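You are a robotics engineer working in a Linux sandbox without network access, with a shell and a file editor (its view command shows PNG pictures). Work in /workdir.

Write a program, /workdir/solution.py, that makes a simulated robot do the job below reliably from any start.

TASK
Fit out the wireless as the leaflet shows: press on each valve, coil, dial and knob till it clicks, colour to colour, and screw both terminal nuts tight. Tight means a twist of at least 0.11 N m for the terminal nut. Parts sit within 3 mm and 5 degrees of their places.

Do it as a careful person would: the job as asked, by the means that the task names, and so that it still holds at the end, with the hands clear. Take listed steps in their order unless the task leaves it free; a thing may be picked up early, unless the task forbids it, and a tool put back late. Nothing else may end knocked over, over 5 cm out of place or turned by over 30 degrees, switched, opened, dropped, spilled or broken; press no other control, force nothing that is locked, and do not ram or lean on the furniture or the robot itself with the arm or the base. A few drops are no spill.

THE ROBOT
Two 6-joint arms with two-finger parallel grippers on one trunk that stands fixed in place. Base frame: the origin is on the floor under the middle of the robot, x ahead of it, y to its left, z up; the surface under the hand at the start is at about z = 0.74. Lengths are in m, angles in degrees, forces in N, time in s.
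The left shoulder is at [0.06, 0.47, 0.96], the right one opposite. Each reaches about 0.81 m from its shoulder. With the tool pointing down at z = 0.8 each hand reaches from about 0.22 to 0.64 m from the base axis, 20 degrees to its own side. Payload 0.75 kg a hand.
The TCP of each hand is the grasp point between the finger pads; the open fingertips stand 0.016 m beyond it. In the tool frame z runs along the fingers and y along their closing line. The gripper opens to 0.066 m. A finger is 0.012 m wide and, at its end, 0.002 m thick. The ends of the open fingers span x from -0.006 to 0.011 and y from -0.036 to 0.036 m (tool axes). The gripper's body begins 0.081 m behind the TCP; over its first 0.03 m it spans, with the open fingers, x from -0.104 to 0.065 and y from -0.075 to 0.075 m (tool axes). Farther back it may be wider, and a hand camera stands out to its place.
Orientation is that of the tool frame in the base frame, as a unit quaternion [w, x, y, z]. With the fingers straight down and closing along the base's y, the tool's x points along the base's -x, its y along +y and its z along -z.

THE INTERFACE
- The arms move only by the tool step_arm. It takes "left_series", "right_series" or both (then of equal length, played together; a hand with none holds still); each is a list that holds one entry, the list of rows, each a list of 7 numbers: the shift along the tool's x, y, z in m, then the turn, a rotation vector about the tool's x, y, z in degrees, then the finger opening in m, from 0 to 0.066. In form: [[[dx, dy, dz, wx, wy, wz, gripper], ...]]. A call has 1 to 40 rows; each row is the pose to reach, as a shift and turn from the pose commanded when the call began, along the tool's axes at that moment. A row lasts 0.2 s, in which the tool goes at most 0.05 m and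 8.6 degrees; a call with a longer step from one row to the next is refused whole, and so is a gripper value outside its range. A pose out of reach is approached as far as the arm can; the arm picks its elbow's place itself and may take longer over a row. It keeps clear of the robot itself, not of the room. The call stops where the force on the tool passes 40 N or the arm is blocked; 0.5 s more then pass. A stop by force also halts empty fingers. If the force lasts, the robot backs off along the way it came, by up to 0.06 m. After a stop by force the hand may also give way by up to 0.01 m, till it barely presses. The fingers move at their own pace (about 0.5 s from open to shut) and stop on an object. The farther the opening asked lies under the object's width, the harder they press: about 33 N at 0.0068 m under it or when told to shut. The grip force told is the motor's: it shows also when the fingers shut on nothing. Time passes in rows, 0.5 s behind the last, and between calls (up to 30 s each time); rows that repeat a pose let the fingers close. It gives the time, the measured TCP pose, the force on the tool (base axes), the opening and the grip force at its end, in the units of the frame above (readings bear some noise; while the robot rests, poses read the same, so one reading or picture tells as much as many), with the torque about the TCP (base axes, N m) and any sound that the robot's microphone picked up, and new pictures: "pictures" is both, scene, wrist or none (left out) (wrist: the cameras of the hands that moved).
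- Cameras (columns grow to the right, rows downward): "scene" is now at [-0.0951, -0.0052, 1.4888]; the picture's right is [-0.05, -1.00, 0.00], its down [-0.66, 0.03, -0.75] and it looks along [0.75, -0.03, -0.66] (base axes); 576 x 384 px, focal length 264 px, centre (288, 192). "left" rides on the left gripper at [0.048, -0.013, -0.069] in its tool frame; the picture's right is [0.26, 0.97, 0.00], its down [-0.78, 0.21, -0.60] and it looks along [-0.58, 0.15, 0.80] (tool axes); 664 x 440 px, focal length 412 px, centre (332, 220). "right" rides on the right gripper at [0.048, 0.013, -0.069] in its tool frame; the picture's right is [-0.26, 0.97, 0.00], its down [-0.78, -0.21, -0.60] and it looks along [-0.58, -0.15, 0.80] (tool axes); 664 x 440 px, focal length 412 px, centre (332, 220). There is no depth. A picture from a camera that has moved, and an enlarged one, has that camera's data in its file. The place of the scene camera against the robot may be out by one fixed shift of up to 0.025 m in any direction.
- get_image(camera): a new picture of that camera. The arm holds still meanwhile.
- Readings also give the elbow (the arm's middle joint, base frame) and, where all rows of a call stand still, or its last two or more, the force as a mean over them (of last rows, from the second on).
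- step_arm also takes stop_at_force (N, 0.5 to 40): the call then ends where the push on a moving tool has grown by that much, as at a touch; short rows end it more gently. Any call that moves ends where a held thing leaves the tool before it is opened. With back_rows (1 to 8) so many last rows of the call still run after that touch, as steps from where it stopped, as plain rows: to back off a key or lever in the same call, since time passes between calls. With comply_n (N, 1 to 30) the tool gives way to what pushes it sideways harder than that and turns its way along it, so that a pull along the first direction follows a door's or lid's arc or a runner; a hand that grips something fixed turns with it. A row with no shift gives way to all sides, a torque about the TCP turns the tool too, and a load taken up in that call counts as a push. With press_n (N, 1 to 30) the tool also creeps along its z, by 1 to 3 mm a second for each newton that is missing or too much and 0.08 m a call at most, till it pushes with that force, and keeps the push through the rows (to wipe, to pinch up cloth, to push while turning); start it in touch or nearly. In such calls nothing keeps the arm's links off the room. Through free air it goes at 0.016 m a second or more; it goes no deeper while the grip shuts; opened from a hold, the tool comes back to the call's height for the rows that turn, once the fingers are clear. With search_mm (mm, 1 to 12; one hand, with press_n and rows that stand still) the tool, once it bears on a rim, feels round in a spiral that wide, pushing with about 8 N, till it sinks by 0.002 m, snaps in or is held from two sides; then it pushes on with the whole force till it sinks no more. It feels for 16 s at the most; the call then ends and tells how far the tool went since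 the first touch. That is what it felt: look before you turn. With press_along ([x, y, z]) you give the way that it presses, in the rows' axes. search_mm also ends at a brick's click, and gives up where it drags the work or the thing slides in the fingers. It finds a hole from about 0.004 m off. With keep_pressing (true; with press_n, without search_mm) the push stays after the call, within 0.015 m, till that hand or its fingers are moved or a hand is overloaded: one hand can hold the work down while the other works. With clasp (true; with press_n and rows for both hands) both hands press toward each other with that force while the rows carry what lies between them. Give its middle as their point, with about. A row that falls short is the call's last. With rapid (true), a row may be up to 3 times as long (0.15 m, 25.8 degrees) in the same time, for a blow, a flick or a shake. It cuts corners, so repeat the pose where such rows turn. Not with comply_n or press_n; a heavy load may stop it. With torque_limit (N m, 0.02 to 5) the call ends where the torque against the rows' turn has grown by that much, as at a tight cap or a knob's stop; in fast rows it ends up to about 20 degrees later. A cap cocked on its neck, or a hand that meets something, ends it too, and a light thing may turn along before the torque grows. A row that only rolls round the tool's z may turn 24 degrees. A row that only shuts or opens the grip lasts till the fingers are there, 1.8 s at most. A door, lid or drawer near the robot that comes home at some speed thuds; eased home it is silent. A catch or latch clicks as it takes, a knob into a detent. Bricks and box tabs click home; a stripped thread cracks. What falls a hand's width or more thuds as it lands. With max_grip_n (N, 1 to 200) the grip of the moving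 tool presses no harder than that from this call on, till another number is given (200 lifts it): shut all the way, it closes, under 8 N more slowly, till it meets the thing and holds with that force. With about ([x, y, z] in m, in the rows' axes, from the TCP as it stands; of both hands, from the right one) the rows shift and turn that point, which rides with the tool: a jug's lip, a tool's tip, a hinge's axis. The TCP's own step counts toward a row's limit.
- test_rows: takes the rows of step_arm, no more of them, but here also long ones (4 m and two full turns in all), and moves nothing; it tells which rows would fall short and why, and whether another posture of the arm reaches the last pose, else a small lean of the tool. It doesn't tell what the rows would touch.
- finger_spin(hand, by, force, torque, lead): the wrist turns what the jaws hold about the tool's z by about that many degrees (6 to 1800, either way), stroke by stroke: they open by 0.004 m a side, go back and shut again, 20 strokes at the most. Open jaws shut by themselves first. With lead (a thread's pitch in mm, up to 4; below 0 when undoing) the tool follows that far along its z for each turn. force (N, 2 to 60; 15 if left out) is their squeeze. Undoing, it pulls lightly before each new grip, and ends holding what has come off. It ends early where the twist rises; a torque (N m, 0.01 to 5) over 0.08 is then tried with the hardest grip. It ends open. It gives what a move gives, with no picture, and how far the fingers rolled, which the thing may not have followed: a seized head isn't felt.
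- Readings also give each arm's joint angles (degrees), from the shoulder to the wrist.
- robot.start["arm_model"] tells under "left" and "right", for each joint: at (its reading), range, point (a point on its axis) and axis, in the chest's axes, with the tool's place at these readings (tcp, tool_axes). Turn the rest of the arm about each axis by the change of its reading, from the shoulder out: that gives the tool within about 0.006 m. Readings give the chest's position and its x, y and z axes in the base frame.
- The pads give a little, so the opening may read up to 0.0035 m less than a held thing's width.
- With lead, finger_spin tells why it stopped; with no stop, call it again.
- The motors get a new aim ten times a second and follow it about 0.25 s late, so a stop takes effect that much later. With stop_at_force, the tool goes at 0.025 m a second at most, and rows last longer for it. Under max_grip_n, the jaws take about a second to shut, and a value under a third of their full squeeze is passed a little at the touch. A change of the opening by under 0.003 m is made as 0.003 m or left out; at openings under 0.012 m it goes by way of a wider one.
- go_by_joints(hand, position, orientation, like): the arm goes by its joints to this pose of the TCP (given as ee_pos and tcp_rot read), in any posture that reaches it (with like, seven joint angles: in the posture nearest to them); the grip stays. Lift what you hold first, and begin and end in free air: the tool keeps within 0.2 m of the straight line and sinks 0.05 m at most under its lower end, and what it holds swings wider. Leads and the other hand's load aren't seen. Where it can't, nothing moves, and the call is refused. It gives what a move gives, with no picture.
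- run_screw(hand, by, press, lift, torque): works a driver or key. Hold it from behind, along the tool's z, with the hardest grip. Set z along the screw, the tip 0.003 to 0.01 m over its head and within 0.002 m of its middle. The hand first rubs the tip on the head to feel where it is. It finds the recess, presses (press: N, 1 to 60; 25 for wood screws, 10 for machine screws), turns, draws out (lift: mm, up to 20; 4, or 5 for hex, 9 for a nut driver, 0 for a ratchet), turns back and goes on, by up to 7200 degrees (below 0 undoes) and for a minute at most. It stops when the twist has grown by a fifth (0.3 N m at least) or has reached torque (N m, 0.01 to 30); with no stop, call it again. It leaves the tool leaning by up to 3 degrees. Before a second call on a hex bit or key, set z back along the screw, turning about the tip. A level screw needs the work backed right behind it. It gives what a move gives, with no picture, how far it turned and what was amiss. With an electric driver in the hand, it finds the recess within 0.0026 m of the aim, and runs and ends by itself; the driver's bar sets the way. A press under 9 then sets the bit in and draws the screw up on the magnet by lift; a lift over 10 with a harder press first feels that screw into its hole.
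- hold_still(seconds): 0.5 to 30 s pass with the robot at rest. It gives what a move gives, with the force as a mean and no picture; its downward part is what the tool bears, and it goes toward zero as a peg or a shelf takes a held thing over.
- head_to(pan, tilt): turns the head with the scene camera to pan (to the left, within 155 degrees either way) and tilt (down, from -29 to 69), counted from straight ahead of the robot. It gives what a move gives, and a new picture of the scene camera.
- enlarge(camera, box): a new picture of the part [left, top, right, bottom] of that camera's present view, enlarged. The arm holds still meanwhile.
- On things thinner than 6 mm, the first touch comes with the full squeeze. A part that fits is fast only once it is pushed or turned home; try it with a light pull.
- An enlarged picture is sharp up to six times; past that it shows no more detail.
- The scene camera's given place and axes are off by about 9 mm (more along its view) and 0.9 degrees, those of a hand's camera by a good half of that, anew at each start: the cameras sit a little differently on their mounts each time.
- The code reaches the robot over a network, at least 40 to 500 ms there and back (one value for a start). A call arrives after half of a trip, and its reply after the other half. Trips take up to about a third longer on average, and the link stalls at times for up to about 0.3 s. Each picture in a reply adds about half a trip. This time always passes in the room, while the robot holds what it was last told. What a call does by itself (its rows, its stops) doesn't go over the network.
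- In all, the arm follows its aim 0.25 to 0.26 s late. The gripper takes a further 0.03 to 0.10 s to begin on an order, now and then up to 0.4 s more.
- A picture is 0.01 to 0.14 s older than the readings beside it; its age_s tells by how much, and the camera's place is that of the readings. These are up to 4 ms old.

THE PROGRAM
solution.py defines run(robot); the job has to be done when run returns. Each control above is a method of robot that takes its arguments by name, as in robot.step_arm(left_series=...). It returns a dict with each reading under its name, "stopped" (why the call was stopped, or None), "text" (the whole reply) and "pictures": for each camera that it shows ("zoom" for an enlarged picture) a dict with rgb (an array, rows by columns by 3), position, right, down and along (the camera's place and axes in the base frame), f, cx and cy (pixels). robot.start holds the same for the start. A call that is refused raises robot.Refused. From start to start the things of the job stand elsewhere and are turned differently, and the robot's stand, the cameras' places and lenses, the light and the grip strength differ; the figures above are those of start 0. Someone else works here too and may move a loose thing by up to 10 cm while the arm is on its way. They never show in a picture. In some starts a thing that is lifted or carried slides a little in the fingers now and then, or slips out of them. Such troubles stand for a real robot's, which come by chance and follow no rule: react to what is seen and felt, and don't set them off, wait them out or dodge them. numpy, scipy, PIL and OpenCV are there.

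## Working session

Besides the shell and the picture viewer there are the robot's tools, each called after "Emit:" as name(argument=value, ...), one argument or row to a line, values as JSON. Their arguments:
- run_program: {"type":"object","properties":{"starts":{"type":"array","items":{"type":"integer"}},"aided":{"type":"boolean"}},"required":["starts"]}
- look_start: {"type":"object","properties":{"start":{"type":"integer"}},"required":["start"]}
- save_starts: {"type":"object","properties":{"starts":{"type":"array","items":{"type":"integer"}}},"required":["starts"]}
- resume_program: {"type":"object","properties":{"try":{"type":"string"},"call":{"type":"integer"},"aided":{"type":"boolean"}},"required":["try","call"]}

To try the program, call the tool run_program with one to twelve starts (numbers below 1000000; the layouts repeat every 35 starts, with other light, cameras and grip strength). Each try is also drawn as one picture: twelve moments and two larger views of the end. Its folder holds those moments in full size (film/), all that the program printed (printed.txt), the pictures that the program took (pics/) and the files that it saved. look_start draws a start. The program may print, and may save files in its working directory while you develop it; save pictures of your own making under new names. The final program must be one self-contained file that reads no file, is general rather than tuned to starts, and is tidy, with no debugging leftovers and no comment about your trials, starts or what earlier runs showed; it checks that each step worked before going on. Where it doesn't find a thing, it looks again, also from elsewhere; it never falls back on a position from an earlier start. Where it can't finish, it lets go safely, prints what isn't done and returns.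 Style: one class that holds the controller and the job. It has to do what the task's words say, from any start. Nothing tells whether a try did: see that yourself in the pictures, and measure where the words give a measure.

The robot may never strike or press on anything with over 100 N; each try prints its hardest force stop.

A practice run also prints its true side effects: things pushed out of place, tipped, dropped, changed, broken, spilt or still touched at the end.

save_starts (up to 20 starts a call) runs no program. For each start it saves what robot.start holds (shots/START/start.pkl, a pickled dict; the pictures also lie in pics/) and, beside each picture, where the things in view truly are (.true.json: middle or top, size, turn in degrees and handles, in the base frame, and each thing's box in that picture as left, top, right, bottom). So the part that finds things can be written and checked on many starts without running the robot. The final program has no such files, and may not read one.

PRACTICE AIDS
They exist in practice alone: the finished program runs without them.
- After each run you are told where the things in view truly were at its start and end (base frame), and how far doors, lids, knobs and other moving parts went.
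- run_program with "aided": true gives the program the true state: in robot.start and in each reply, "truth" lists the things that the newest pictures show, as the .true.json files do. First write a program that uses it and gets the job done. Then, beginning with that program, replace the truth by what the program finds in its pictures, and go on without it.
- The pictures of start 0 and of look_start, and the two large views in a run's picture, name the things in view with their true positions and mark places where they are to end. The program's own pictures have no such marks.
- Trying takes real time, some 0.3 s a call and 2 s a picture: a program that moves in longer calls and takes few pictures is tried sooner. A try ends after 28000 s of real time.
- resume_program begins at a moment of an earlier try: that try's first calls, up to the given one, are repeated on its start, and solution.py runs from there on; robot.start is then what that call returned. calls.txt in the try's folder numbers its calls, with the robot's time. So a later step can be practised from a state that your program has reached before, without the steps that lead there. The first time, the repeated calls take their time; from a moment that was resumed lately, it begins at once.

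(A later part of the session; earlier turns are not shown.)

```bash
cd /workdir && cat src/e_sight.py src/f_find.py src/g_plan.py
```

```text
    # ------------------------------------------------------------ seeing

    def camera(self, hand):
        """The place and axes of a hand's camera in the tool frame."""
        (t, R), error = self.mount[hand], self.state[CAMERA[hand]]
        return t + error[:3], exp(error[3:]) @ R

    def in_hand(self):
        """The held part in the tool frame."""
        (kind, t, R), error = self.held, self.state[IN_HAND]
        return Part(kind, t + error[:3], exp(error[3:]) @ R)

    def carrying(self):
        """The held part in the base frame."""
        (p, axes), (kind, t, R) = self.pose(self.holder), self.in_hand()
        return Part(kind, p + axes @ t, axes @ R)

    def forget(self, block, doubt):
        self.doubt[block] = self.doubt[:, block] = 0
        self.doubt[block, block] = doubt

    def age(self, hand):
        """Let the play that was last seen in the joints fade with the way they have gone since."""
        q, k = self.joints(hand), PLAY[hand]
        keep = np.exp(-np.linalg.norm(q - self.last_seen[hand]) / 0.8 - 0.01)
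        self.state[k] *= keep
        self.doubt[k] *= keep
        self.doubt[:, k] *= keep
        self.doubt[k, k] += np.diag(PLAY_SIZE**2) * (1 - keep**2)
        self.last_seen[hand] = q

    def eye(self, camera):
        """The place and axes of a camera in the base frame."""
        if camera == "scene":
            return self.head.t + self.state[HEAD][:3], exp(self.state[HEAD][3:]) @ self.head.R
        (p, axes), (t, R) = self.pose(camera), self.camera(camera)
        return p + axes @ t, axes @ R

    def view(self, camera, picture):
        return view_of(picture, *self.eye(camera))

    def picture(self, camera, at=None, zoom=2.0):
        """A new picture, enlarged round a point if one is given."""
        if camera in SIDE:
            self.age(camera)
        if at is None:
            return self.call("get_image", camera=camera)["pictures"][camera]
        whole = self.view(camera, self.robot.start["pictures"][camera])
        half = np.array(whole.rgb.shape[1::-1]) / (2 * zoom)
        middle = np.clip(project(whole, at), half, (2 * zoom - 1) * half)
        return self.call("enlarge", camera=camera, box=np.r_[middle - half, middle + half].astype(int).tolist())["pictures"]["zoom"]

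    def hands_in(self, camera):
        """Clouds of points that stand in a camera's way: its own fingers and the other hands."""
        hulls = []
        for hand in SIDE:
            (p, R), points = self.pose(hand), hand_points(hand, self.width(hand))
            parts = finger_hulls(self.width(hand)) + ([] if hand == camera else [points[points[:, 2] < -0.06]])
            hulls += [p + part @ R.T for part in parts]
        return hulls

    def seeming(self, camera, t):
        """How errors in the state make a thing at t seem shifted and turned to a camera."""
        H, from_eye = np.zeros((6, STATES)), -carried(t - self.eye(camera)[0])
        if camera == "scene":
            H[:, HEAD] = from_eye
        else:
            p, R, J = forward(camera, self.posture(camera))
            H[:, OFFSET[camera]] = H[:, PLAY[camera]] = -carried(t - p) @ J
            H[:, CAMERA[camera]] = from_eye @ np.kron(np.eye(2), R)
        return H

    def swaying(self, t):
        """How errors in the state shift and turn the held part at t."""
        p, R, J = forward(self.holder, self.posture(self.holder))
        H = np.zeros((6, STATES))
        H[:, OFFSET[self.holder]] = H[:, PLAY[self.holder]] = carried(t - p) @ J
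        H[:, IN_HAND] = np.kron(np.eye(2), R)
        return H

    def correct(self, expect, outline, blur):
        """Fit an outline and take the result into the state.

        expect() gives the view, the thing's pose, and how errors in the state bear on that pose.
        """
        for final in (False, True):
            view, t, R, H = expect()
            expected = H @ self.doubt @ H.T + blur
            fit = locate(view, outline, t, R, expected * 4)
            if fit.count < 25 or fit.agree < 0.45:
                return None
            firm = np.linalg.inv(expected)
            gain = self.doubt @ H.T @ firm
            self.state += gain @ fit.shift
            if final or np.abs(fit.shift * [1, 1, 1, 0.2, 0.2, 0.2]).max() < 0.006:
                self.doubt -= gain @ (expected - np.linalg.inv(fit.weight / 4 + firm)) @ gain.T
                return fit

    def hidden_by_parts(self):
        """The pillars of the fitted parts in the frame of the wireless."""
        return [(x, y + dy, r + 1, PANEL - 1, PANEL + kind.home * 1000 + top + 1)
                for kind, (x, y) in self.fitted for dy, r, top in kind.pillars]

    def see_wireless(self, camera, picture):
        def expect():
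            t, R = self.wireless()
            H, hulls = self.seeming(camera, t), self.hands_in(camera)
            H[[0, 1, 5], WIRELESS] = np.eye(3)
            if self.holder:
                kind, at, axes = self.carrying()
                hulls.append(at + body_of(kind) @ axes.T)
            return blinded(self.view(camera, picture), hulls), t, R, H

        return self.correct(expect, partial(wireless_outline, pillars=self.hidden_by_parts()), spread(0.1, 0.03))

    def see_held(self, camera, picture):
        def expect():
            _, t, R = self.carrying()
            view = blinded(self.view(camera, picture), self.hands_in(camera) if camera != self.holder else [])
            return view, t, R, self.seeming(camera, t) + self.swaying(t)

        return self.correct(expect, self.held.kind.outline, spread(0.15, 0.3))

    def see_fingers(self, hand):
        """Find where the camera sits on the hand, from the fingers at two openings."""
        sights, (t, R) = [], MOUNT[hand]
        for opening in (0.03, WIDEST):
            picture = self.set_fingers(hand, opening, pictures="wrist")["pictures"][hand]
            sights.append((view_of(picture, t, R), partial(finger_outline, self.width(hand))))
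        pose = np.zeros(3), np.eye(3), spread(4, 0.4)
        depths = np.outer(np.arange(-0.012, 0.013, 0.003), np.r_[R[:, 2], 0, 0, 0])
        fit = max((align(sights, *pose, vote(*sight, *pose, 70, depths)[1]) for sight in sights), key=lambda fit: fit.agree)
        if fit.agree > 0.55:
            self.mount[hand] = fit.R.T @ (t - fit.t), fit.R.T @ R
        return fit.agree > 0.55

    def viewpoint(self, hand, point, distance, lean, heading):
        """The tool pose at which the hand's camera looks at a point from that distance, leaning more if it must."""
        t, axes = MOUNT[hand]
        for lean in np.arange(lean, 1.2, 0.05):
            R = tool_axes(heading, lean)
            p = point - R @ (t + distance * axes[:, 2])
            if stretch(hand, p, R) < 0.575:
                break
        return p, R

    def find_wireless(self):
        """Search the head's picture for the wireless, which faces the robot more or less; gives that picture."""
        for tilt in (48, 42, 54):
            if self.head is None or tilt != 48:
                self.head = view_of(self.call("head_to", pan=0, tilt=tilt)["pictures"]["scene"])
            t, R = self.wireless()[0], turn(2, -np.pi / 2)
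            picture = self.picture("scene", t - [0.04, 0, 0], 2.8)
            if self.doubt[WIRELESS, WIRELESS].any() and self.see_wireless("scene", picture):
                return picture
            outline, headings = partial(wireless_outline, pillars=self.hidden_by_parts()), np.radians(np.arange(-40, 41, 4))
            found = vote(self.view("scene", picture), outline, t, R, spread([100, 100, 1], [0.1, 0.1, 4]), 96, np.outer(headings, ROLL))[1]
            self.state[WIRELESS] = *(t + found[:3])[:2], azimuth(R[:, 0]) + found[5]
            self.forget(WIRELESS, np.diag([0.04, 0.04, 0.05]) ** 2)
            if self.see_wireless("scene", picture):
                return picture
        raise RuntimeError("the wireless is not to be seen")

    def calibrate(self, hand):
        """Look at the wireless from several postures, to learn the errors of the arm's joints."""
        good = 0
        for lean, distance, swing in ((20, 0.33, 0), (25, 0.26, 30), (50, 0.28, 0), (10, 0.24, -25), (30, 0.36, 15), (15, 0.3, -10)):
            t, R = self.wireless()
            point = t + R @ [-0.04 * SIDE[hand], 0.01, 0.06 + max(0.0, np.radians(lean - 35) * distance)]
            heading = azimuth(point - SHOULDER[hand]) + np.radians(swing) * SIDE[hand]
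            self.travel(hand, inverse(hand, *self.viewpoint(hand, point, distance, np.radians(lean), heading)))
            good += self.see_wireless(hand, self.picture(hand)) is not None
            if good == 4:
                return self.park(hand)
        raise RuntimeError(f"the {hand} camera does not see the wireless")

    # ------------------------------------------------------------ finding the loose parts

    def clear_view(self, camera, picture):
        """A view without the hands and the parts that are on the wireless."""
        fitted = [self.on_panel(place, place.kind.home) for place in self.fitted]
        return blinded(self.view(camera, picture), self.hands_in(camera) + [t + body_of(kind) @ R.T for kind, t, R in fitted])

    def ground(self, view):
        """The points of the table and the panel that a view shows."""
        (t, R), (rows, columns) = self.wireless(), view.rgb.shape[:2]
        pixels = lattice(np.arange(0, columns, 3), np.arange(0, rows, 3), [0])[:, :2]
        rays = np.c_[(pixels - view.c) / view.f, np.ones(len(pixels))] @ view.R.T
        rays /= np.minimum(rays[:, 2:], -1e-3)
        low, high = (np.c_[view.t[:2] + rays[:, :2] * (z - view.t[2]), np.full(len(rays), z)] for z in (TABLE, TABLE + PANEL / 1000))
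        under, panel = ((np.abs((points - t) @ R[:, :2]) < FOOTPRINT).all(1) for points in (low, high))
        table = ~panel & ~under & (np.abs(low[:, :2] - [0.54, 0]) < [0.33, 0.58]).all(1)
        table &= (low[:, 0] < t[0] + 0.22) | (np.abs(low[:, 1] - t[1]) > 0.2)
        return np.vstack([low[table], high[panel]])

    def survey_views(self):
        """Views of the table, first from the head and then from the hands."""
        yield self.clear_view("scene", self.find_wireless())
        for side in SIDE.values():
            yield self.clear_view("scene", self.picture("scene", np.array([0.5, 0.3 * side, TABLE]), 780 / self.head.f))
        for x, y, swing in ((0.62, 0.3, -30), (0.62, 0.32, 35), (0.42, 0.25, 0), (0.55, 0.05, 0)):
            for hand, side in SIDE.items():
                point = np.array([x, y * side, TABLE])
                heading = azimuth(point - SHOULDER[hand]) + np.radians(swing) * side
                self.travel(hand, inverse(hand, *self.viewpoint(hand, point, 0.34, 0.1, heading)))
                view = self.clear_view(hand, self.picture(hand))
                self.park(hand)
                yield view

    def missing(self):
        """The kinds of the parts that are neither on the wireless nor known on the table."""
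        kinds = [place.kind for place in PLACES if place not in self.fitted]
        for part in self.loose:
            kinds.remove(part.kind)
        return kinds

    def survey(self, least=3):
        """Find all the loose parts anew, in that many views or more."""
        for hand in SIDE:
            self.park(hand)
        kinds, found = {place.kind for place in PLACES if place not in self.fitted}, []
        for count, view in enumerate(self.survey_views(), 1):
            found += spot(view, kinds, self.ground(view))
            self.loose = []
            for _, part in sorted(found, key=lambda scored: -scored[0]):
                if part.kind in self.missing() and all(np.linalg.norm(part.t - other.t) > 0.022 for other in self.loose):
                    self.loose.append(part)
            if count >= least and not self.missing():
                break

    def inspect(self, hand, part, heading):
        """Look at a part and its neighbours from close by; gives the part as it is now seen."""
        top = part.kind.pillars[0][2] / 1000
        for swing in (0, 0.6, -0.6):
            self.travel(hand, inverse(hand, *self.viewpoint(hand, part.t + top / 3 * UP, 0.17 + top, 0.2, heading + swing)))
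            view = self.clear_view(hand, self.picture(hand))
            seen = [settle(view, other, 8, 15) or (0, None) for other in self.loose]
            k = next(k for k, other in enumerate(self.loose) if other is part)
            if seen[k][0] > 0.6:
                self.loose = [new if agree > 0.6 else old for old, (agree, new) in zip(self.loose, seen)]
                return self.loose[k]
        raise RuntimeError(f"the {part.kind.name} is not where it was")

    # ------------------------------------------------------------ planning

    def grip_pose(self, part, lean, heading):
        """The tool pose at which a part is held; a leaning hand holds it higher, to keep its tips off the ground."""
        R = tool_axes(heading, lean)
        return part.t + (part.kind.grip + 0.005 * min(lean, 0.5)) * UP - R @ PINCH, R

    def strain(self, hand, p, R, points, pillars):
        """The cost of a tool pose, from the arm's stretch, the wrist's twist and the room round the hand."""
        reach = stretch(hand, p, R)
        if not 0.26 < reach < 0.601:
            return np.inf
        gap, q = self.clearance(p + points @ R.T, pillars, 0.015 * (points[:, 2] > -0.012)), seed(hand, p, R)
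        if gap < 0.001 or q[4] > 2.1:
            return np.inf
        return (max(0.0, reach - 0.53) / 0.025) ** 2 + (max(0.0, 0.016 - gap) / 0.003) ** 2 + 1.5 * q[3] ** 2

    def grips(self, hand, part, but=None, taking=False):
        """For each lean, the least cost of holding a part as it stands, and the heading that gives it."""
        radial, pillars = azimuth(part.t - SHOULDER[hand]), self.pillars(but)
        points = hand_points(hand, min(WIDEST, part.kind.width + (0.016 if taking else 0.009)))
        if part.kind.flat:
            skews = np.radians(np.arange(-25, 26, 5) if taking else [0])
            headings, extra = half_turns_off(azimuth(part.R[:, 1])) + skews, (skews / 0.1) ** 2
        else:
            swings = np.radians(np.arange(-90, 91, 10))
            headings, extra = radial + swings, swings**2
        costs = np.array([[self.strain(hand, *self.grip_pose(part, lean, heading), points, pillars) for heading in headings]
                          for lean in LEANS]) + extra + LEANS[:, None] ** 2
        return costs.min(1), headings[costs.argmin(1)]

    def transfer(self, hand, part, pick, goal, put):
        """The best grasp for taking a part to where goal stands, given the grips at both ends."""
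        k = (pick[0] + put[0]).argmin()
        if not part.kind.flat:
            goal = goal._replace(R=turn(2, put[1][k]))
        return Grasp(pick[0][k] + put[0][k], hand, part, LEANS[k], pick[1][k], goal)

    def free_spots(self, kind):
        """Parts of a kind at the roomiest spots before the wireless, where one may be set down to be taken afresh."""
        pillars, foot = self.pillars(), body_of(kind) * [1, 1, 0]
        for y in (0.0, 0.14, -0.14):
            spots = lattice([0.38, 0.35, 0.32], y + np.array([0, 0.03, -0.03]), [TABLE])
            room = np.array([min(0.045, self.room(t + foot, pillars)) for t in spots])
            if room.max() > 0.025:
                yield Part(kind, spots[room.argmax()], turn(2, -np.pi / 2))

    def plan(self, place):
        """Choose a part for a place and a grasp that takes it there, or first to a spot where it is better got at."""
        parts = [part for part in self.loose if part.kind is place.kind]
        if not parts:
            raise RuntimeError(f"no {place.kind.name} is to be seen")
        places = [place] + [other for other in PLACES if other.kind is place.kind and other not in self.fitted + [place]]
        picks = [{hand: self.grips(hand, part, part, True) for hand in SIDE} for part in parts]
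        puts = [{hand: self.grips(hand, self.on_panel(other, other.kind.home), other) for hand in SIDE} for other in places]
        spots = [(spot, {hand: self.grips(hand, spot, None, True) for hand in SIDE}) for spot in self.free_spots(place.kind)]

        def best(part, pick, goal, put):
            return min((self.transfer(hand, part, pick[hand], goal, put[hand]) for hand in SIDE), key=lambda grasp: grasp.cost)

        def route(part, pick, other, put):
            goal = self.on_panel(other, other.kind.home)
            grasps = [best(part, pick, goal, put)]
            for spot, grips in spots:
                first = best(part, pick, spot, grips)
                grasps.append(first._replace(cost=first.cost + best(spot, grips, goal, put).cost + 12))
            return min(grasps, key=lambda grasp: grasp.cost)

        routes = [[route(part, pick, other, put) for part, pick in zip(parts, picks)] for other, put in zip(places, puts)]
        costs = np.minimum([[grasp.cost for grasp in row] for row in routes], 1e3)
        costs[0] = costs[0] * 1.1 - 1e4
        grasp = routes[0][linear_sum_assignment(costs)[1][0]]
        if grasp.cost == np.inf:
            raise RuntimeError(f"no hand can get at the {place.kind.name}")
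        return grasp
```

```bash
cd /workdir && cat src/h_job.py src/z_run.py dev2.py off.py && cat runs/020_start2/solution.py; cat runs/022_start2/solution.py
```

```text
    # ------------------------------------------------------------ handling the parts

    def bring(self, goal, height=0.0):
        """The posture that has the held part that high over where goal stands."""
        (_, t, R), near = self.in_hand(), self.posture(self.holder)
        if np.linalg.norm(self.carrying().t - goal.t) > 0.05:
            return inverse(self.holder, goal.t + height * UP, goal.R @ R.T, t)
        return inverse(self.holder, goal.t + height * UP, goal.R @ R.T, t, 1.0 if goal.kind.flat else 0.02, near)

    def take(self, grasp):
        """Pick a part up as planned; gives where it is to go."""
        _, hand, part, lean, heading, goal = grasp
        part = self.inspect(hand, part, heading)
        place = next((place for place in PLACES if np.linalg.norm(self.on_panel(place).t - goal.t) < 0.012), None)
        _, _, _, lean, heading, goal = self.transfer(hand, part, self.grips(hand, part, part, True), goal, self.grips(hand, goal, place))
        kind, (p, R) = part.kind, self.grip_pose(part, lean, heading)
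        self.opening[hand] = min(WIDEST, kind.width + 0.016)
        self.travel(hand, inverse(hand, p + (kind.pillars[0][2] / 1000 - kind.grip + 0.025) * UP, R))
        self.loose = [other for other in self.loose if other is not part]
        for height in (0.012, 0.004):
            self.move(hand, inverse(hand, p + height * UP, R, near=self.posture(hand)), step=0.006)
            agree, seen = settle(self.view(hand, self.picture(hand)), part, 3, 5) or (0, None)
            if agree > 0.5:
                part = seen
                p = self.grip_pose(part, lean, heading)[0]
        self.move(hand, inverse(hand, p, R, near=self.posture(hand)), step=0.003)
        self.set_fingers(hand, 0.0)
        if abs(self.width(hand) - kind.width) > 0.006:
            raise RuntimeError(f"the {kind.name} is not in the fingers")
        p, R = self.pose(hand)
        upright = R.T @ turn(2, heading - np.pi / 2 * kind.flat)
        pinch = R.T @ (part.t + kind.grip * UP - p) * [1, 0, 1]
        self.holder, self.held = hand, Part(kind, pinch - kind.grip * upright[:, 2], upright)
        self.state[IN_HAND] = 0
        self.loosen()
        self.move(hand, shifted(hand, self.posture(hand), p + 0.02 * UP), step=0.006)
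        self.check_grip()
        self.see_held(hand, self.picture(hand))
        return goal

    def loosen(self):
        """Allow for the part having shifted and pivoted between the pads."""
        lever = carried(self.in_hand().t - PINCH)
        self.forget(IN_HAND, lever @ spread([2.5, 0.5, 2.5], [1, 4, 1]) @ lever.T)

    def check_grip(self):
        if self.width(self.holder) < self.held.kind.width - 0.008:
            name, self.holder = self.held.kind.name, None
            raise RuntimeError(f"the {name} has slipped out")

    def let_go(self):
        """Open the fingers round the held part; gives it as it stands."""
        hand, part = self.holder, self.carrying()
        self.ease(hand)
        self.set_fingers(hand, part.kind.width + 0.009)
        self.holder = None
        return part

    def set_down(self, goal):
        """Stand the held part on the table."""
        hand = self.holder
        self.travel(hand, self.bring(goal, 0.015))
        self.loosen()
        self.see_held(hand, self.picture(hand))
        for height in (0.005, -0.002):
            self.move(hand, self.bring(goal, height), step=0.003, touch=height < 0)
        kind, t, R = self.let_go()
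        self.loose.append(Part(kind, np.r_[t[:2], TABLE], turn(2, azimuth(R[:, 0]))))
        self.park(hand)

    def watch(self, place):
        """Bring the free hand to where its camera sees a place from beside the hand that works there."""
        hand, target, pillars = OTHER[self.holder], self.on_panel(place, 0.012).t, self.pillars(place)
        p, R = self.pose(self.holder)
        busy = p + hand_points(self.holder, self.width(self.holder)) @ R.T
        busy, own, options = np.vstack([busy, busy - 0.02 * UP]), hand_points(hand, WIDEST), []
        for distance, lean, swing in lattice([0.2, 0.25, 0.3], [0.25, 0.5], np.radians(np.arange(-75, 76, 15))):
            at, axes = self.viewpoint(hand, target, distance, lean, azimuth(target - SHOULDER[hand]) + swing)
            points, sight = at + own @ axes.T, np.linspace(target, at + axes @ MOUNT[hand][0], 16)[2:]
            gaps = np.array([cdist(points, busy).min() - 0.03, self.clearance(points, pillars) - 0.02,
                             cdist(sight, busy).min() - 0.005, self.clearance(sight, pillars)])
            cost = (np.maximum(0, 0.02 - gaps) ** 2).sum() / 0.005**2 + 3 * np.cos(azimuth(axes[:, 1]) - azimuth(R[:, 1])) ** 2
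            if gaps[:2].min() > 0 and stretch(hand, at, axes) < 0.59:
                options.append((cost + 20 * distance + swing**2 + seed(hand, at, axes)[3] ** 2, at, axes))
        if not options:
            raise RuntimeError("there is no room for the other hand to watch")
        self.opening[hand] = WIDEST
        self.travel(hand, inverse(hand, *min(options, key=lambda option: option[0])[1:]))

    def look(self, goal):
        """Look at the held part and the wireless with both hands; gives the part's offset from its goal."""
        self.check_grip()
        seen = []
        for camera in (self.holder, OTHER[self.holder]):
            picture = self.picture(camera, None if camera == self.holder else self.carrying().t + 0.01 * UP, 1.8)
            seen.append([self.see_held(camera, picture), self.see_wireless(camera, picture)])
        if not all(any(fits) for fits in zip(*seen)):
            raise RuntimeError(f"the {goal.kind.name} and its place are not both to be seen")
        return self.carrying().t - self.on_panel(goal).t

    def set_in(self, place, heading):
        """Lower the held part onto its place, till it is seen to have gone on."""
        hand, kind = self.holder, place.kind

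        def lower(height, aside=0.0, **options):
            goal = self.on_panel(place)
            self.move(hand, self.bring(goal._replace(t=goal.t + aside, R=goal.R if kind.flat else heading), kind.meets + height), step=0.003, **options)
            return self.carrying().t - goal.t

        self.travel(hand, self.bring(self.on_panel(place)._replace(R=heading), kind.meets + 0.02))
        self.watch(place)
        self.loosen()
        self.look(place)
        for attempt in range(9):
            lower(0.009)
            lower(0.005)
            self.look(place)
            aside = turn(2, 2.4 * attempt)[:, 0] * 0.0005 * max(0, attempt - 2)
            for height in (0.003, 0.0025, 0.002):
                if np.linalg.norm((lower(height, aside) - aside)[:2]) < 0.0008:
                    break
            lower(-0.007, aside, touch=True)
            if self.look(place)[2] < kind.meets - 0.0035:
                return
        raise RuntimeError(f"the {kind.name} does not go onto its place")

    def press(self):
        """Press the held part down till it clicks."""
        hand, clicks = self.holder, self.clicks
        for _ in range(12):
            reply = self.push(hand, self.carrying().t, 3.0)
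            if self.clicks > clicks or reply["stopped"] or reply[hand + "_ft_force"][2] > 35:
                break
        return self.clicks > clicks

    def fit(self, place):
        """Fetch a part for a place and put it on."""
        for _ in range(3):
            goal = self.take(self.plan(place))
            if goal.t[2] > TABLE + 0.02:
                break
            self.set_down(goal)
        else:
            raise RuntimeError(f"the {place.kind.name} cannot be brought to its place")
        hand, clicks = self.holder, self.clicks
        self.set_in(place, goal.R)
        if place.kind is not NUT and self.clicks == clicks and not self.press():
            raise RuntimeError(f"the {place.kind.name} did not click")
        self.let_go()
        self.fitted.append(place)
        self.park(OTHER[hand])
        self.park(hand)

    def roll(self, hand, by, **options):
        return self.send(hand, [self.aim[hand] + ROLL * by], **options)

    def screw(self, place):
        """Turn the nut that sits on a post down, stroke by stroke, till it is tight."""
        nut = self.on_panel(place, 0.018).t
        hand = min(SIDE, key=lambda hand: np.linalg.norm(nut - SHOULDER[hand]))
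        tip, heading = PINCH * [0, 0, 1], azimuth(nut - SHOULDER[hand])
        R = next(R for R in (tool_axes(heading, lean) for lean in np.arange(0, 0.6, 0.01)) if stretch(hand, nut - R @ tip, R) < 0.596)
        self.opening[hand] = 0.042
        self.travel(hand, inverse(hand, nut + 0.035 * UP, R, tip))
        for height in (0.015, 0.005, 0.0):
            self.see_wireless(hand, self.picture(hand))
            self.move(hand, inverse(hand, self.on_panel(place, 0.018 + height).t, R, tip), step=0.004)
        for _ in range(14):
            self.set_fingers(hand, 0.038)
            self.roll(hand, np.radians(-135) - self.aim[hand][5])
            self.set_fingers(hand, 0.0)
            if self.roll(hand, np.radians(270), torque_limit=0.08)["stopped"]:
                break
        for _ in range(14):
            if abs(self.roll(hand, np.radians(3))[hand + "_wrist_torque"] @ self.pose(hand)[1][:, 2]) > 0.24:
                self.tight.append(place)
                break
        self.ease(hand)
        self.set_fingers(hand, 0.04)
        self.park(hand)

    # ------------------------------------------------------------ the job

    def recover(self, views):
        """Put down what is held, take both hands away, and find everything anew."""
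        if self.holder and self.width(self.holder) > self.held.kind.width - 0.008:
            self.park(OTHER[self.holder])
            spots = [self.transfer(self.holder, spot, *[self.grips(self.holder, spot)] * 2) for spot in []]
        self.survey(views)

    def prepare(self):
        for hand in SIDE:
            self.park(hand)
            self.see_fingers(hand)
        self.find_wireless()
        for hand in SIDE:
            self.calibrate(hand)
        self.survey()

def run(robot):
    Fitter(robot).run()
import pickle,time,atexit,cv2,traceback
import sol
from sol import *
np.set_printoptions(precision=1,suppress=True,linewidth=200)
D=np.radians
class Dev(Fitter):
    """logs everything; detail goes to trace.txt, only say() is printed"""
    def __init__(s,robot):
        s.log=[]; s.n=0; s.truth=robot.start.get('truth') or []; s.tr=open('trace.txt','w')
        super().__init__(robot)
        atexit.register(s.save)
    def save(s): pickle.dump(s.log,open('log.pkl','wb')); s.tr.flush()
    def snapshot(s):
        k=lambda p:(p.kind.name,*p[1:])
        return dict(state=s.state.copy(),doubt=s.doubt.astype(np.float64).copy(),mount=dict(s.mount),aim=dict(s.aim),sag={h:v.copy() for h,v in s.sag.items()},opening=dict(s.opening),last_seen=dict(s.last_seen),holder=s.holder,held=s.held and k(s.held),loose=[k(p) for p in s.loose],fitted=[PLACES.index(p) for p in s.fitted],tight=[PLACES.index(p) for p in s.tight],head=s.head and (s.head.t,s.head.R,s.head.f))
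    def note(s,*a): print(s.n,*a,file=s.tr)
    def say(s,*a): print(s.n,*a); s.note(*a)
    def call(s,name,**k):
        before=s.snapshot()
        r=super().call(name,**k); s.n+=1
        if r.get('truth'): s.truth=r['truth']
        by=[f.name for f in traceback.extract_stack()[:-1] if f.filename.endswith('sol.py')]
        e={a:b for a,b in r.items() if a!='pictures'}; e.update(n=s.n,name=name,args=k,before=before,by=by)
        e['cams']={c:dict(p,rgb=cv2.imencode('.jpg',p['rgb'],[cv2.IMWRITE_JPEG_QUALITY,96,cv2.IMWRITE_JPEG_SAMPLING_FACTOR,cv2.IMWRITE_JPEG_SAMPLING_FACTOR_444])[1]) for c,p in (r.get('pictures') or {}).items()}
        s.log.append(e)
        if name=='step_arm':
            h='left' if 'left_series' in k else 'right'; x=''
            if s.holder==h:
                c=s.carrying(); pl=min(PLACES,key=lambda p:np.linalg.norm(s.on_panel(p).t-c.t)); d=(c.t-s.on_panel(pl).t)*1000
                if np.linalg.norm(d)<45: x='off %s tilt %.1f'%(d,np.degrees(np.arccos(min(1,c.R[2,2]))))
            s.note(h[0],'.'.join(b for b in by if b not in('run','fit','send','call')),len(k[h+'_series'][0]),'F',np.array(r[h+'_ft_force']),'Tz',r[h+'_wrist_torque'][2],'w',r[h+'_gripper_width'],x,r.get('heard') or '')
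        if r.get('stopped'): (s.note if 'screw' in by else s.say)('STOP',by[-4:-1],r['stopped'][:100])
        if r.get('heard') and r['heard']!='snap': s.say('heard',r['heard'])
        return r
    def see_wireless(s,c,p):
        f=super().see_wireless(c,p); s.fitnote('  W',c,f); return f
    def see_held(s,c,p):
        f=super().see_held(c,p); s.fitnote('  H',c,f); return f
    def fitnote(s,tag,c,f): s.note(tag,c,*(('%.2f/%d'%(f.agree,f.count),f.shift[:3]*1000,np.degrees(f.shift[3:])) if f else ('NONE',)))
    def look(s,place):
        d=super().look(place); k=s.thing(place.kind.name,s.carrying().t); w=s.thing('wireless'); x=''
        if k and w: x='true %s tilt %s'%((np.r_[k['centre'][:2],k['foot_top_z'][0]]-np.r_[w['centre'][:2],TABLE])*1000-turn(2,D(w['yaw']))@[*place.at,PANEL],k['tilt'])
        s.note('LOOK',d*1000,'tilt %.1f'%np.degrees(np.arccos(min(1,s.carrying().R[2,2]))),x); return d
    def plan(s,place):
        g=super().plan(place); s.note('PLAN',PLACES.index(place),place.kind.name,g.hand,'lean %.0f cost %.0f'%(np.degrees(g.lean),g.cost),g.part.t*1000,g.goal.t*1000); return g
    def thing(s,name,near=None):
        c=[t for t in s.truth if name in t['name']]
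        if near is not None: c.sort(key=lambda t:np.linalg.norm(np.array(t['centre'])[:2]-np.array(near)[:2]))
        return c[0] if c else None
import pickle,glob,cv2,time
from sol import *
import sol
from mont import mont
np.set_printoptions(precision=1,suppress=True,linewidth=200)
KINDS={p.kind.name:p.kind for p in PLACES}
_c={}
def load(run,start):
    if (run,start) not in _c:
        _c.clear(); _c[run,start]=pickle.load(open(glob.glob(f'/workdir/runs/{run:03d}_start{start}/log.pkl')[0],'rb'))
    return _c[run,start]
def pic(e):
    (c,p),=list(e['cams'].items())[:1]
    return dict(p,rgb=cv2.imdecode(p['rgb'],1))
def cam(e): return e['args'].get('camera') or list(e['cams'])[0]
class R0: pass
def restore(run,start,n,when='before'):
    L=load(run,start); r=R0()
    r.start=dict([e for e in L[:n] if 'left_ee_pos' in e][-1],pictures=pickle.load(open(f'/workdir/shots/{start%35}/start.pkl','rb'))['pictures'])
    f=Fitter(r); s=L[n-1][when]
    for k in ('state','doubt','mount','aim','sag','opening','last_seen','holder'): setattr(f,k,pickle.loads(pickle.dumps(s[k])))
    P=lambda p:Part(KINDS[p[0]],*p[1:])
    f.held=s['held'] and P(s['held']); f.loose=[P(p) for p in s['loose']]; f.fitted=[PLACES[i] for i in s['fitted']]
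    if s.get('head'): f.head=View(None,*s['head'][:2],s['head'][-1],0,{})
    return f
def truth(run,start,n=10**6):
    T={}
    for e in load(run,start)[:n]:
        if e.get('truth'): T=e['truth']
    return T
def kind_of(t):
    for k in KINDS:
        if k in t['name']: return KINDS[k]
def draw(view,outline,t,R,s=1,crop=None,col=(0,255,255),im=None):
    if im is None: im=cv2.resize((255*(np.nan_to_num(view.rgb).clip(0,255)/255)**0.75).astype(np.uint8),None,fx=s,fy=s,interpolation=cv2.INTER_CUBIC)
    px=edges_in(view,outline,t,R)[1]
    for u in px: cv2.circle(im,tuple(int(a) for a in np.round(((u+.5)*s-.5)*8)),7,col,-1,cv2.LINE_AA,3)
    if crop:
        c=(project(view,t) if not len(px) else (px.min(0)+px.max(0))/2)*s; im=cv2.getRectSubPix(im,(crop,crop),(float(round(c[0])),float(round(c[1]))))
    return im
import sys; sys.path.insert(0,'/workdir')
from dev2 import *
def run(robot):
    x=Dev(robot)
    try:
        x.prepare(); x.say('missing',[k.name for k in x.missing()])
        for place in PLACES:
            x.fit(place); x.say('fitted',place.kind.name)
            if place.kind is NUT: x.screw(place); x.say('tight',place in x.tight)
    except RuntimeError as e: x.say('ERROR',e)
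    x.save()
import sys; sys.path.insert(0,'/workdir')
from dev2 import *
np.set_printoptions(precision=2,suppress=True,linewidth=200)
def run(robot):
    x=Dev(robot); h='left'
    x.move(h,inverse(h,np.array([0.45,0.0,0.89]),tool_axes(-0.88,0.63)))
    x.move(h,inverse(h,np.array([0.45,0.0,0.88]),tool_axes(-0.88,0.63))); x.ease(h)
    def series(tag,make,j,n=14,**o):
        Q=[np.degrees(x.joints(h))]
        for k in range(n):
            x.call('step_arm',left_series=[[list(r)+[0.066] for r in make(k)]],**o); Q.append(np.degrees(x.joints(h)))
        Q=np.array(Q); print(tag,np.diff(Q[:,j]),'total',Q[-1]-Q[0])
    z=[0]*6; s=lambda v,k=2:[v*(i==k) for i in range(6)]
    series('roll .2',lambda k:[s(0.2,5)],5)
    series('roll 1.3',lambda k:[s(1.3,5)],5)
    series('roll -5.3',lambda k:[s(-5.3,5)],5,6)
    series('pitch .2',lambda k:[s(0.2,4)],4)
    series('pitch -.7',lambda k:[s(-0.7,4)],4)
    series('shift x 1',lambda k:[s(0.001,0)],4)
    series('shift y 2',lambda k:[s(0.002,1)],0)
    series('shift y -2',lambda k:[s(-0.002,1)],3)
    series('shift y 20',lambda k:[s(0.02*(-1)**k,1)],3)
    series('pitch 5',lambda k:[s(5*(-1)**k,4)],4)
```

```bash
cd /workdir && cat runs/022_start2/printed.txt | cut -c1-260; cat runs/021_start2/solution.py; cat runs/021_start2/printed.txt | cut -c1-220 | head -60
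```

```text
roll .2 [0.  0.3 0.  0.  0.3 0.  0.6 0.9 0.  0.  0.  0.4 0.  0. ] total [-0.01  0.1  -0.02 -0.09  0.28  2.5 ]
roll 1.3 [1.3 1.1 1.2 2.  1.1 1.  1.3 1.2 0.9 2.  1.1 0.8 1.6 2.1] total [-0.02  0.07  0.01  0.1  -0.09 18.7 ]
roll -5.3 [-5.4 -5.1 -5.1 -5.1 -6.  -5.4] total [  0.01   0.01   0.01   0.2   -0.29 -32.1 ]
pitch .2 [ 0.19  0.07  1.05 -0.   -0.01  0.52 -0.02  1.2   0.04  0.05  0.72  0.11 -0.01  0.9 ] total [ 0.03  0.52 -2.49 -0.49  4.8   0.3 ]
pitch -.7 [-0.69 -1.6  -0.3  -1.83 -0.87 -1.72 -0.8  -1.1  -1.42 -0.83 -1.38 -1.3  -0.58 -1.41] total [ -0.36  -1.01   8.69   5.59 -15.8   -5.8 ]
shift x 1 [-0.12 -0.37 -0.12 -0.16 -0.21 -0.22 -0.2  -0.18 -0.19 -0.23 -0.18 -0.12 -0.21 -0.16] total [-0.24 -0.75  3.32  1.7  -2.69 -1.6 ]
shift y 2 [-0.01 -0.    0.26  0.3   0.16  0.27  0.24  0.26  0.26  0.2   0.29  0.26  0.18  0.23] total [ 2.9  -0.42  1.31 -8.9  -1.09 11.1 ]
shift y -2 [0.3  0.8  0.8  0.4  0.8  0.8  0.5  0.7  0.7  0.7  0.69 0.41 0.79 0.5 ] total [ -2.89  -0.28  -0.38   8.9    0.66 -11.1 ]
shift y 20 [-6.    6.   -5.79  5.79 -5.89  5.79 -5.9   6.01 -6.    5.8  -5.6   5.8  -5.81  5.5 ] total [-0.22 -0.18 -0.01 -0.3   0.09  0.3 ]
pitch 5 [ 7.94 -7.34  6.73 -7.2   7.38 -6.87  7.48 -7.5   7.11 -7.48  7.18 -6.92  7.18 -7.04] total [ 0.16  0.2  -1.02  0.5   0.64 -1.  ]
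import sys; sys.path.insert(0,'/workdir')
from dev2 import *
np.set_printoptions(precision=2,suppress=True,linewidth=200)
def run(robot):
    x=Dev(robot); h='left'
    x.move(h,inverse(h,np.array([0.45,0.0,0.87]),tool_axes(-0.88,0.63)))
    x.move(h,inverse(h,np.array([0.45,0.0,0.86]),tool_axes(-0.88,0.63))); x.ease(h)
    def series(tag,make,n=14,**o):
        Q=[];P=[]
        for k in range(n):
            x.call('step_arm',left_series=[[list(r)+[0.066] for r in make(k)]],**o); Q.append(np.degrees(x.joints(h))); P.append(np.array(x.reply['left_ee_pos'])*1000)
        Q=np.array(Q);P=np.array(P); print(tag,'\n  sd q',Q.std(0),'sd dq/1.41',np.diff(Q,axis=0).std(0)/1.41,'sd p',P.std(0))
    z=[0]*6; s=lambda v,k=2:[v*(i==k) for i in range(6)]
    series('zero',lambda k:[z],5)
    series('tiny',lambda k:[s(1e-6*(-1)**k)])
    series('0.1mm',lambda k:[s(1e-4*(-1)**k)])
    series('0.1mm x6',lambda k:[s(1e-4*(-1)**k)]*6)
    series('0.1 and back',lambda k:[s(1e-4),z,z])
    series('2mm and back',lambda k:[s(2e-3),z,z])
    series('2mm and back+',lambda k:[s(2e-3),s(1e-4*(-1)**k)])
    series('8mm and back',lambda k:[s(4e-3),s(8e-3),s(4e-3),z,z])
    series('8mm and back, norest',lambda k:[s(4e-3),s(8e-3),s(4e-3),z])
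    series('0.1mm stop',lambda k:[s(1e-4*(-1)**k)],stop_at_force=39)
    p,R=x.pose(h)
    for k in range(3):
        x.move(h,inverse(h,np.array([0.45,0.0,0.88]),tool_axes(-0.88,0.63))); x.move(h,inverse(h,np.array([0.45,0.0,0.87]),tool_axes(-0.88,0.63))); p0=x.pose(h)[0]
        r=x.call('step_arm',left_series=[[z+[0.066]]*2],press_n=3,press_along=(R.T@-UP).tolist()); print('press',(x.pose(h)[0]-p0)*1000,r['t'],r['stopped'],r['text'][-300:] if k==0 else '')
        x.aim[h]=x.joints(h)
        if x.pose(h)[0][2]<0.83: break
zero 
  sd q [0.01 0.01 0.   0.   0.   0.  ] sd dq/1.41 [0. 0. 0. 0. 0. 0.] sd p [0.04 0.04 0.12]
tiny 
  sd q [0.01 0.05 0.02 0.04 0.01 0.  ] sd dq/1.41 [0.   0.01 0.   0.02 0.01 0.  ] sd p [0.09 0.05 0.36]
0.1mm 
  sd q [0.01 0.01 0.02 0.   0.04 0.  ] sd dq/1.41 [0.   0.   0.01 0.   0.01 0.  ] sd p [0.05 0.06 0.15]
0.1mm x6 
  sd q [0.01 0.02 0.01 0.   0.   0.  ] sd dq/1.41 [0.   0.01 0.   0.   0.   0.  ] sd p [0.06 0.08 0.22]
0.1 and back 
  sd q [0.   0.01 0.   0.   0.   0.  ] sd dq/1.41 [0. 0. 0. 0. 0. 0.] sd p [0.   0.03 0.07]
2mm and back 
  sd q [0.   0.02 0.03 0.   0.01 0.  ] sd dq/1.41 [0.   0.01 0.01 0.   0.01 0.  ] sd p [0.07 0.08 0.03]
2mm and back+ 
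  sd q [0.   0.01 0.01 0.   0.01 0.  ] sd dq/1.41 [0. 0. 0. 0. 0. 0.] sd p [0.04 0.05 0.05]
8mm and back 
  sd q [0.01 0.05 0.15 0.   0.01 0.  ] sd dq/1.41 [0.01 0.03 0.14 0.   0.01 0.  ] sd p [0.49 0.61 0.91]
8mm and back, norest 
  sd q [0.01 0.04 0.08 0.   0.02 0.  ] sd dq/1.41 [0.01 0.03 0.07 0.   0.02 0.  ] sd p [0.23 0.37 0.58]
0.1mm stop 
  sd q [0.01 0.07 0.09 0.   0.02 0.  ] sd dq/1.41 [0.   0.01 0.01 0.   0.02 0.  ] sd p [0.3  0.26 0.19]
press [ 0.28 -0.87 -3.89] 223.2 None .0
right_joint angles: [10.7, -17.0, 0.0, 120.1, -3.1, 68.8, 9.8]
right_elbow: [0.0299, -0.4761, 1.264]
left joints allow a turn about the tool's z of: [170.0, -170.0]
chest position: [0.0001, -0.0001, 0.96]
chest axes: [[1.0, 0.0, 0.0], [0.0, 1.0, 0.0], [0.0, 0.0, 1.0]]
head pan, tilt: [-0.1, 48.0]
press [ 0.77 -1.09 -3.09] 226.2 None 
press [ 0.11  0.77 -5.11] 229.1 None 
```

```bash
cd /workdir && cat runs/017_*/solution.py | head -70; grep -n "step_arm" runs/020_start2/calls.txt | tail -5 | cut -c1-300
```

```text
import sys; sys.path.insert(0,'/workdir')
from xp import *
def run(robot):
    x=X(robot); x.known10(); h='right'; S=x.ch(135,-60,56); base=np.array([0,0,0.0187])
    def roll(by,step=24,rest=0,**k):
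        n=int(np.ceil(abs(by)/step)); q=x.aim[h]
        return x.send(h,[q+np.eye(6)[5]*D(by)*min(1,(i+1)/n) for i in range(n+rest)],**k)
    def tell(tag):
        k=x.thing('nut',S); r=x.reply
        print(x.n,tag,'q6 %.1f'%np.degrees(x.joints(h)[5]),'est',np.round((x.point(h,base)-S)*1000,1),'z',k['foot_top_z'][0],'yaw',k['yaw'],k['tilt'],'F',r[h+'_ft_force'],'Tz',r[h+'_wrist_torque'][2],'w',r[h+'_gripper_width'],x.extra()[:100])
    tell('start')
    x.grip(h,0.036); roll(-135-np.degrees(x.joints(h)[5]),pictures='wrist'); tell('back')
    for k in range(12):
        x.grip(h,0.0); r=roll(270,torque_limit=0.08,pictures='wrist'); tell('turn')
        if r['stopped']: break
        x.grip(h,0.036); roll(-135-np.degrees(x.joints(h)[5]))
    for k in range(14):
        r=roll(3,rest=2,pictures='wrist'); tell('more')
        if 'crack' in r['text']: break
83:83 116.1 s step_arm
85:85 117.6 s step_arm
86:86 118.9 s step_arm
87:87 120.8 s step_arm
88:88 122.3 s step_arm
```

```bash
cd /workdir && tail -70 runs/020_start2/trace.txt | cut -c1-200; tail -12 runs/020_start2/printed.txt | cut -c1-300
```

```text
41 l set_in.travel.move 16 F [-7.3 10.9  2.1] Tz -0.01 w 0.0246 off [-3.4  2.9 27.4] tilt 1.1 
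42 r set_in.watch.travel.move 15 F [-7.7 -4.1  1.8] Tz 0.16 w 0.066  
43   H left 0.72/80 [-0.   0.1  0.1] [-0.1 -0.   0. ]
43   W left 0.72/165 [-0.5 -1.8  0.8] [-0.2 -0.1 -0.2]
44   H right 0.70/29 [ 1.7  0.3 -0.2] [ 0.5 -1.1 -0.2]
44   W right 0.77/268 [-1.9  1.7  0.9] [-0.3 -0.2  0.5]
44 LOOK [-1.4  3.5 26. ] tilt 3.4 true [-1.3  2.7 25. ] tilt 2
45 l set_in.lower.move 8 F [ 12.5 -17.4  -6.3] Tz -0.04 w 0.0246 off [ 0.1  1.6 19.3] tilt 0.5 
46 l set_in.lower.move 2 F [ 13.7 -18.   -6.1] Tz -0.07 w 0.0246 off [ 0.6 -0.1 20.3] tilt 0.3 
47   H left 0.75/80 [-0.2  0.1  0.1] [-0.7  0.1  0. ]
47   W left 0.75/157 [ 0.2 -0.4 -0.4] [0. 0. 0.]
48   H right NONE
48   W right 0.78/265 [-0.6 -0.1  0.3] [-0.1  0.   0. ]
48 LOOK [-0.2  0.3 20.8] tilt 1.6 true [ 0.7 -0.3 20. ] tilt 3
49 l set_in.lower.move 5 F [-10.9  14.9   2. ] Tz 0.05 w 0.0246 off [ 0.6 -1.1 23.4] tilt 0.2 
50 l set_in.lower.move 2 F [-1.2  0.9  2.4] Tz 0.03 w 0.0246 off [ 1.  -1.  21.9] tilt 0.3 
51 l set_in.lower.move 2 F [0.5 0.8 3.5] Tz 0.01 w 0.0246 off [ 1.2 -0.2 19.1] tilt 0.3 
52 l set_in.lower.move 4 F [ 0.8 -0.9  7.7] Tz -0.05 w 0.0246 off [ 2.4 -2.1 17.7] tilt 1.1 
53   H left 0.74/80 [-0.1 -0.1  0.1] [-1.2  0.  -0. ]
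53   W left 0.73/148 [-0.4 -0.3 -0.2] [0. 0. 0.]
54   H right 0.71/28 [ 0.2  0.2 -0.1] [ 1.3  0.1 -0. ]
54   W right 0.78/262 [-1.   0.7  0.4] [0.  0.1 0. ]
54 LOOK [ 3.1 -2.1 17.5] tilt 0.6 true [ 3.7 -2.3 17. ] tilt 2
55 l set_in.lower.move 4 F [ 7.5 -9.  -7. ] Tz 0.04 w 0.0246 off [-0.8  2.7 21.7] tilt 0.6 
56 l set_in.lower.move 2 F [-10.5  13.6   2.9] Tz -0.04 w 0.0246 off [ 0.2  0.4 22.2] tilt 0.2 
57   H left 0.75/80 [-0.1  0.   0.1] [-0.9 -0.   0. ]
57   W left 0.72/161 [ 0.1 -0.2  0. ] [-0. -0. -0.]
58   H right 0.71/28 [ 0.5  0.1 -0. ] [ 1.4 -0.2 -0.1]
58   W right 0.78/267 [-1.   0.2  0.4] [-0.1 -0.   0.1]
58 LOOK [ 0.3  0.3 22. ] tilt 0.1 true [ 0.7 -0.3 21. ] tilt 2
59 l set_in.lower.move 1 F [ 0.8 -0.7  3. ] Tz 0.01 w 0.0246 off [ 1.1 -1.2 22.2] tilt 0.4 
60 l set_in.lower.move 2 F [ 2.  -3.   2.2] Tz -0.12 w 0.0246 off [-0.8  0.8 17.2] tilt 0.2 
61 l set_in.lower.move 1 F [-9.9 13.3  2.2] Tz -0.03 w 0.0246 off [-1.5 -0.3 19. ] tilt 0.3 
62 l set_in.lower.move 4 F [-1.5  0.2  8.4] Tz -0.06 w 0.0246 off [ 0.6 -2.5 17.1] tilt 0.8 
63   H left 0.77/80 [-0.1 -0.   0.1] [-1.  0.  0.]
63   W left 0.72/144 [ 0.7 -0.5 -0.6] [ 0.  -0.1 -0. ]
64   H right 0.77/29 [ 0.4 -0.2 -0.4] [ 1.5  0.2 -0.1]
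64   W right 0.77/263 [-0.5  0.3  0.2] [-0.  0.  0.]
64 LOOK [ 0.2 -2.5 17.6] tilt 1.5 true [ 0.7 -2.3 16. ] tilt 2
65 l set_in.lower.move 4 F [ 0.8 -1.9 -6.8] Tz 0.0 w 0.0246 off [-0.5 -0.1 23.2] tilt 0.2 
66 l set_in.lower.move 1 F [-5.   6.7  2.6] Tz 0.02 w 0.0246 off [ 0.3 -0.9 24.9] tilt 0.2 
67   H left 0.76/80 [-0.1  0.   0.2] [-1.1 -0.   0. ]
67   W left 0.71/163 [-0.4  0.4 -0. ] [ 0.1  0.  -0. ]
68   H right 0.77/29 [ 0.4 -0.3 -0.3] [ 1.2  0.1 -0. ]
68   W right 0.78/270 [-0.6  0.4  0.2] [-0. -0.  0.]
68 LOOK [ 0.7 -1.3 24.8] tilt 0.3 true [ 1.7 -1.3 24. ] tilt 1
69 l set_in.lower.move 2 F [ 2.1 -1.4  3.8] Tz 0.02 w 0.0246 off [ 1.5 -0.6 21.7] tilt 0.3 
70 l set_in.lower.move 1 F [-1.5  3.   2.4] Tz 0.05 w 0.0246 off [ 0.6  1.3 18.2] tilt 0.2 
71 l set_in.lower.move 1 F [-6.5  9.2  2.2] Tz 0.04 w 0.0246 off [ 0.1  0.5 18.6] tilt 0.4 
72 l set_in.lower.move 3 F [-0.2  0.8  6. ] Tz -0.03 w 0.0246 off [ 0.  -0.1 10.7] tilt 0.2 
73   H left 0.74/80 [-0.1 -0.   0.1] [-1.  -0.3 -0. ]
73   W left 0.71/131 [ 0.  -0.7  0.2] [-0.  -0.   0.1]
74   H right 0.75/31 [ 0.3 -0.2 -0.2] [ 1.1 -0.  -0. ]
74   W right 0.75/260 [-0.3  0.6  0.1] [-0.  0.  0.]
74 LOOK [ 0.2  0.4 10.4] tilt 0.4 true [ 0.7 -1.3 10. ] tilt 0
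75 l let_go.ease 3 F [-5.9  6.3 -3.9] Tz -0.04 w 0.0246 off [ 0.1  0.6 10.5] tilt 0.5 
76 l let_go.set_fingers 3 F [ 3.  -4.1 -0.8] Tz 0.0 w 0.0345 off [ 0.8 -0.6 11.6] tilt 0.5 
77 r park.travel.move 15 F [ 1.2  0.4 -6.7] Tz 0.03 w 0.066  
78 l park.travel.move 20 F [ 1.5 -0.1 -6.5] Tz 0.03 w 0.0345  
78 fitted terminal nut
79 r screw.travel.move 13 F [-12.4 -13.6  -0.8] Tz 0.02 w 0.0421  
80   W right 0.81/195 [-0.3 -0.1 -0.5] [-0.1  0.1  0. ]
81 r screw.move 5 F [2.5 1.9 4.3] Tz -0.03 w 0.0421  
82   W right 0.81/83 [0.7 1.2 1.3] [ 0.  -0.3 -0. ]
83 r screw.move 2 F [4.2 6.6 2.6] Tz -0.01 w 0.0421  
84   W right 0.83/65 [-0.4 -0.8 -0.8] [-0.   0.1 -0.2]
85 r screw.move 2 F [-1.2 -1.9  3.2] Tz 0.04 w 0.0421  
86 r screw.set_fingers 3 F [3.2 2.8 4.3] Tz -0.07 w 0.038  
87 r screw.roll 6 F [4.4 3.7 3.2] Tz -0.02 w 0.038  
88 r screw.set_fingers 3 F [-3.1 -3.   0.7] Tz -0.03 w 0.0214  
  File "/workdir/sol.py", line 601, in send
    reply = self.call("step_arm", **{hand + "_series": [rows]}, **options)
  File "/workdir/dev2.py", line 20, in call
    r=super().call(name,**k); s.n+=1
  File "/workdir/sol.py", line 564, in call
    reply = getattr(self.robot, name)(**args)
           ~~~~~~~~~~~~^^
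Refused: row 1 steps farther than a row can; nothing moved
```

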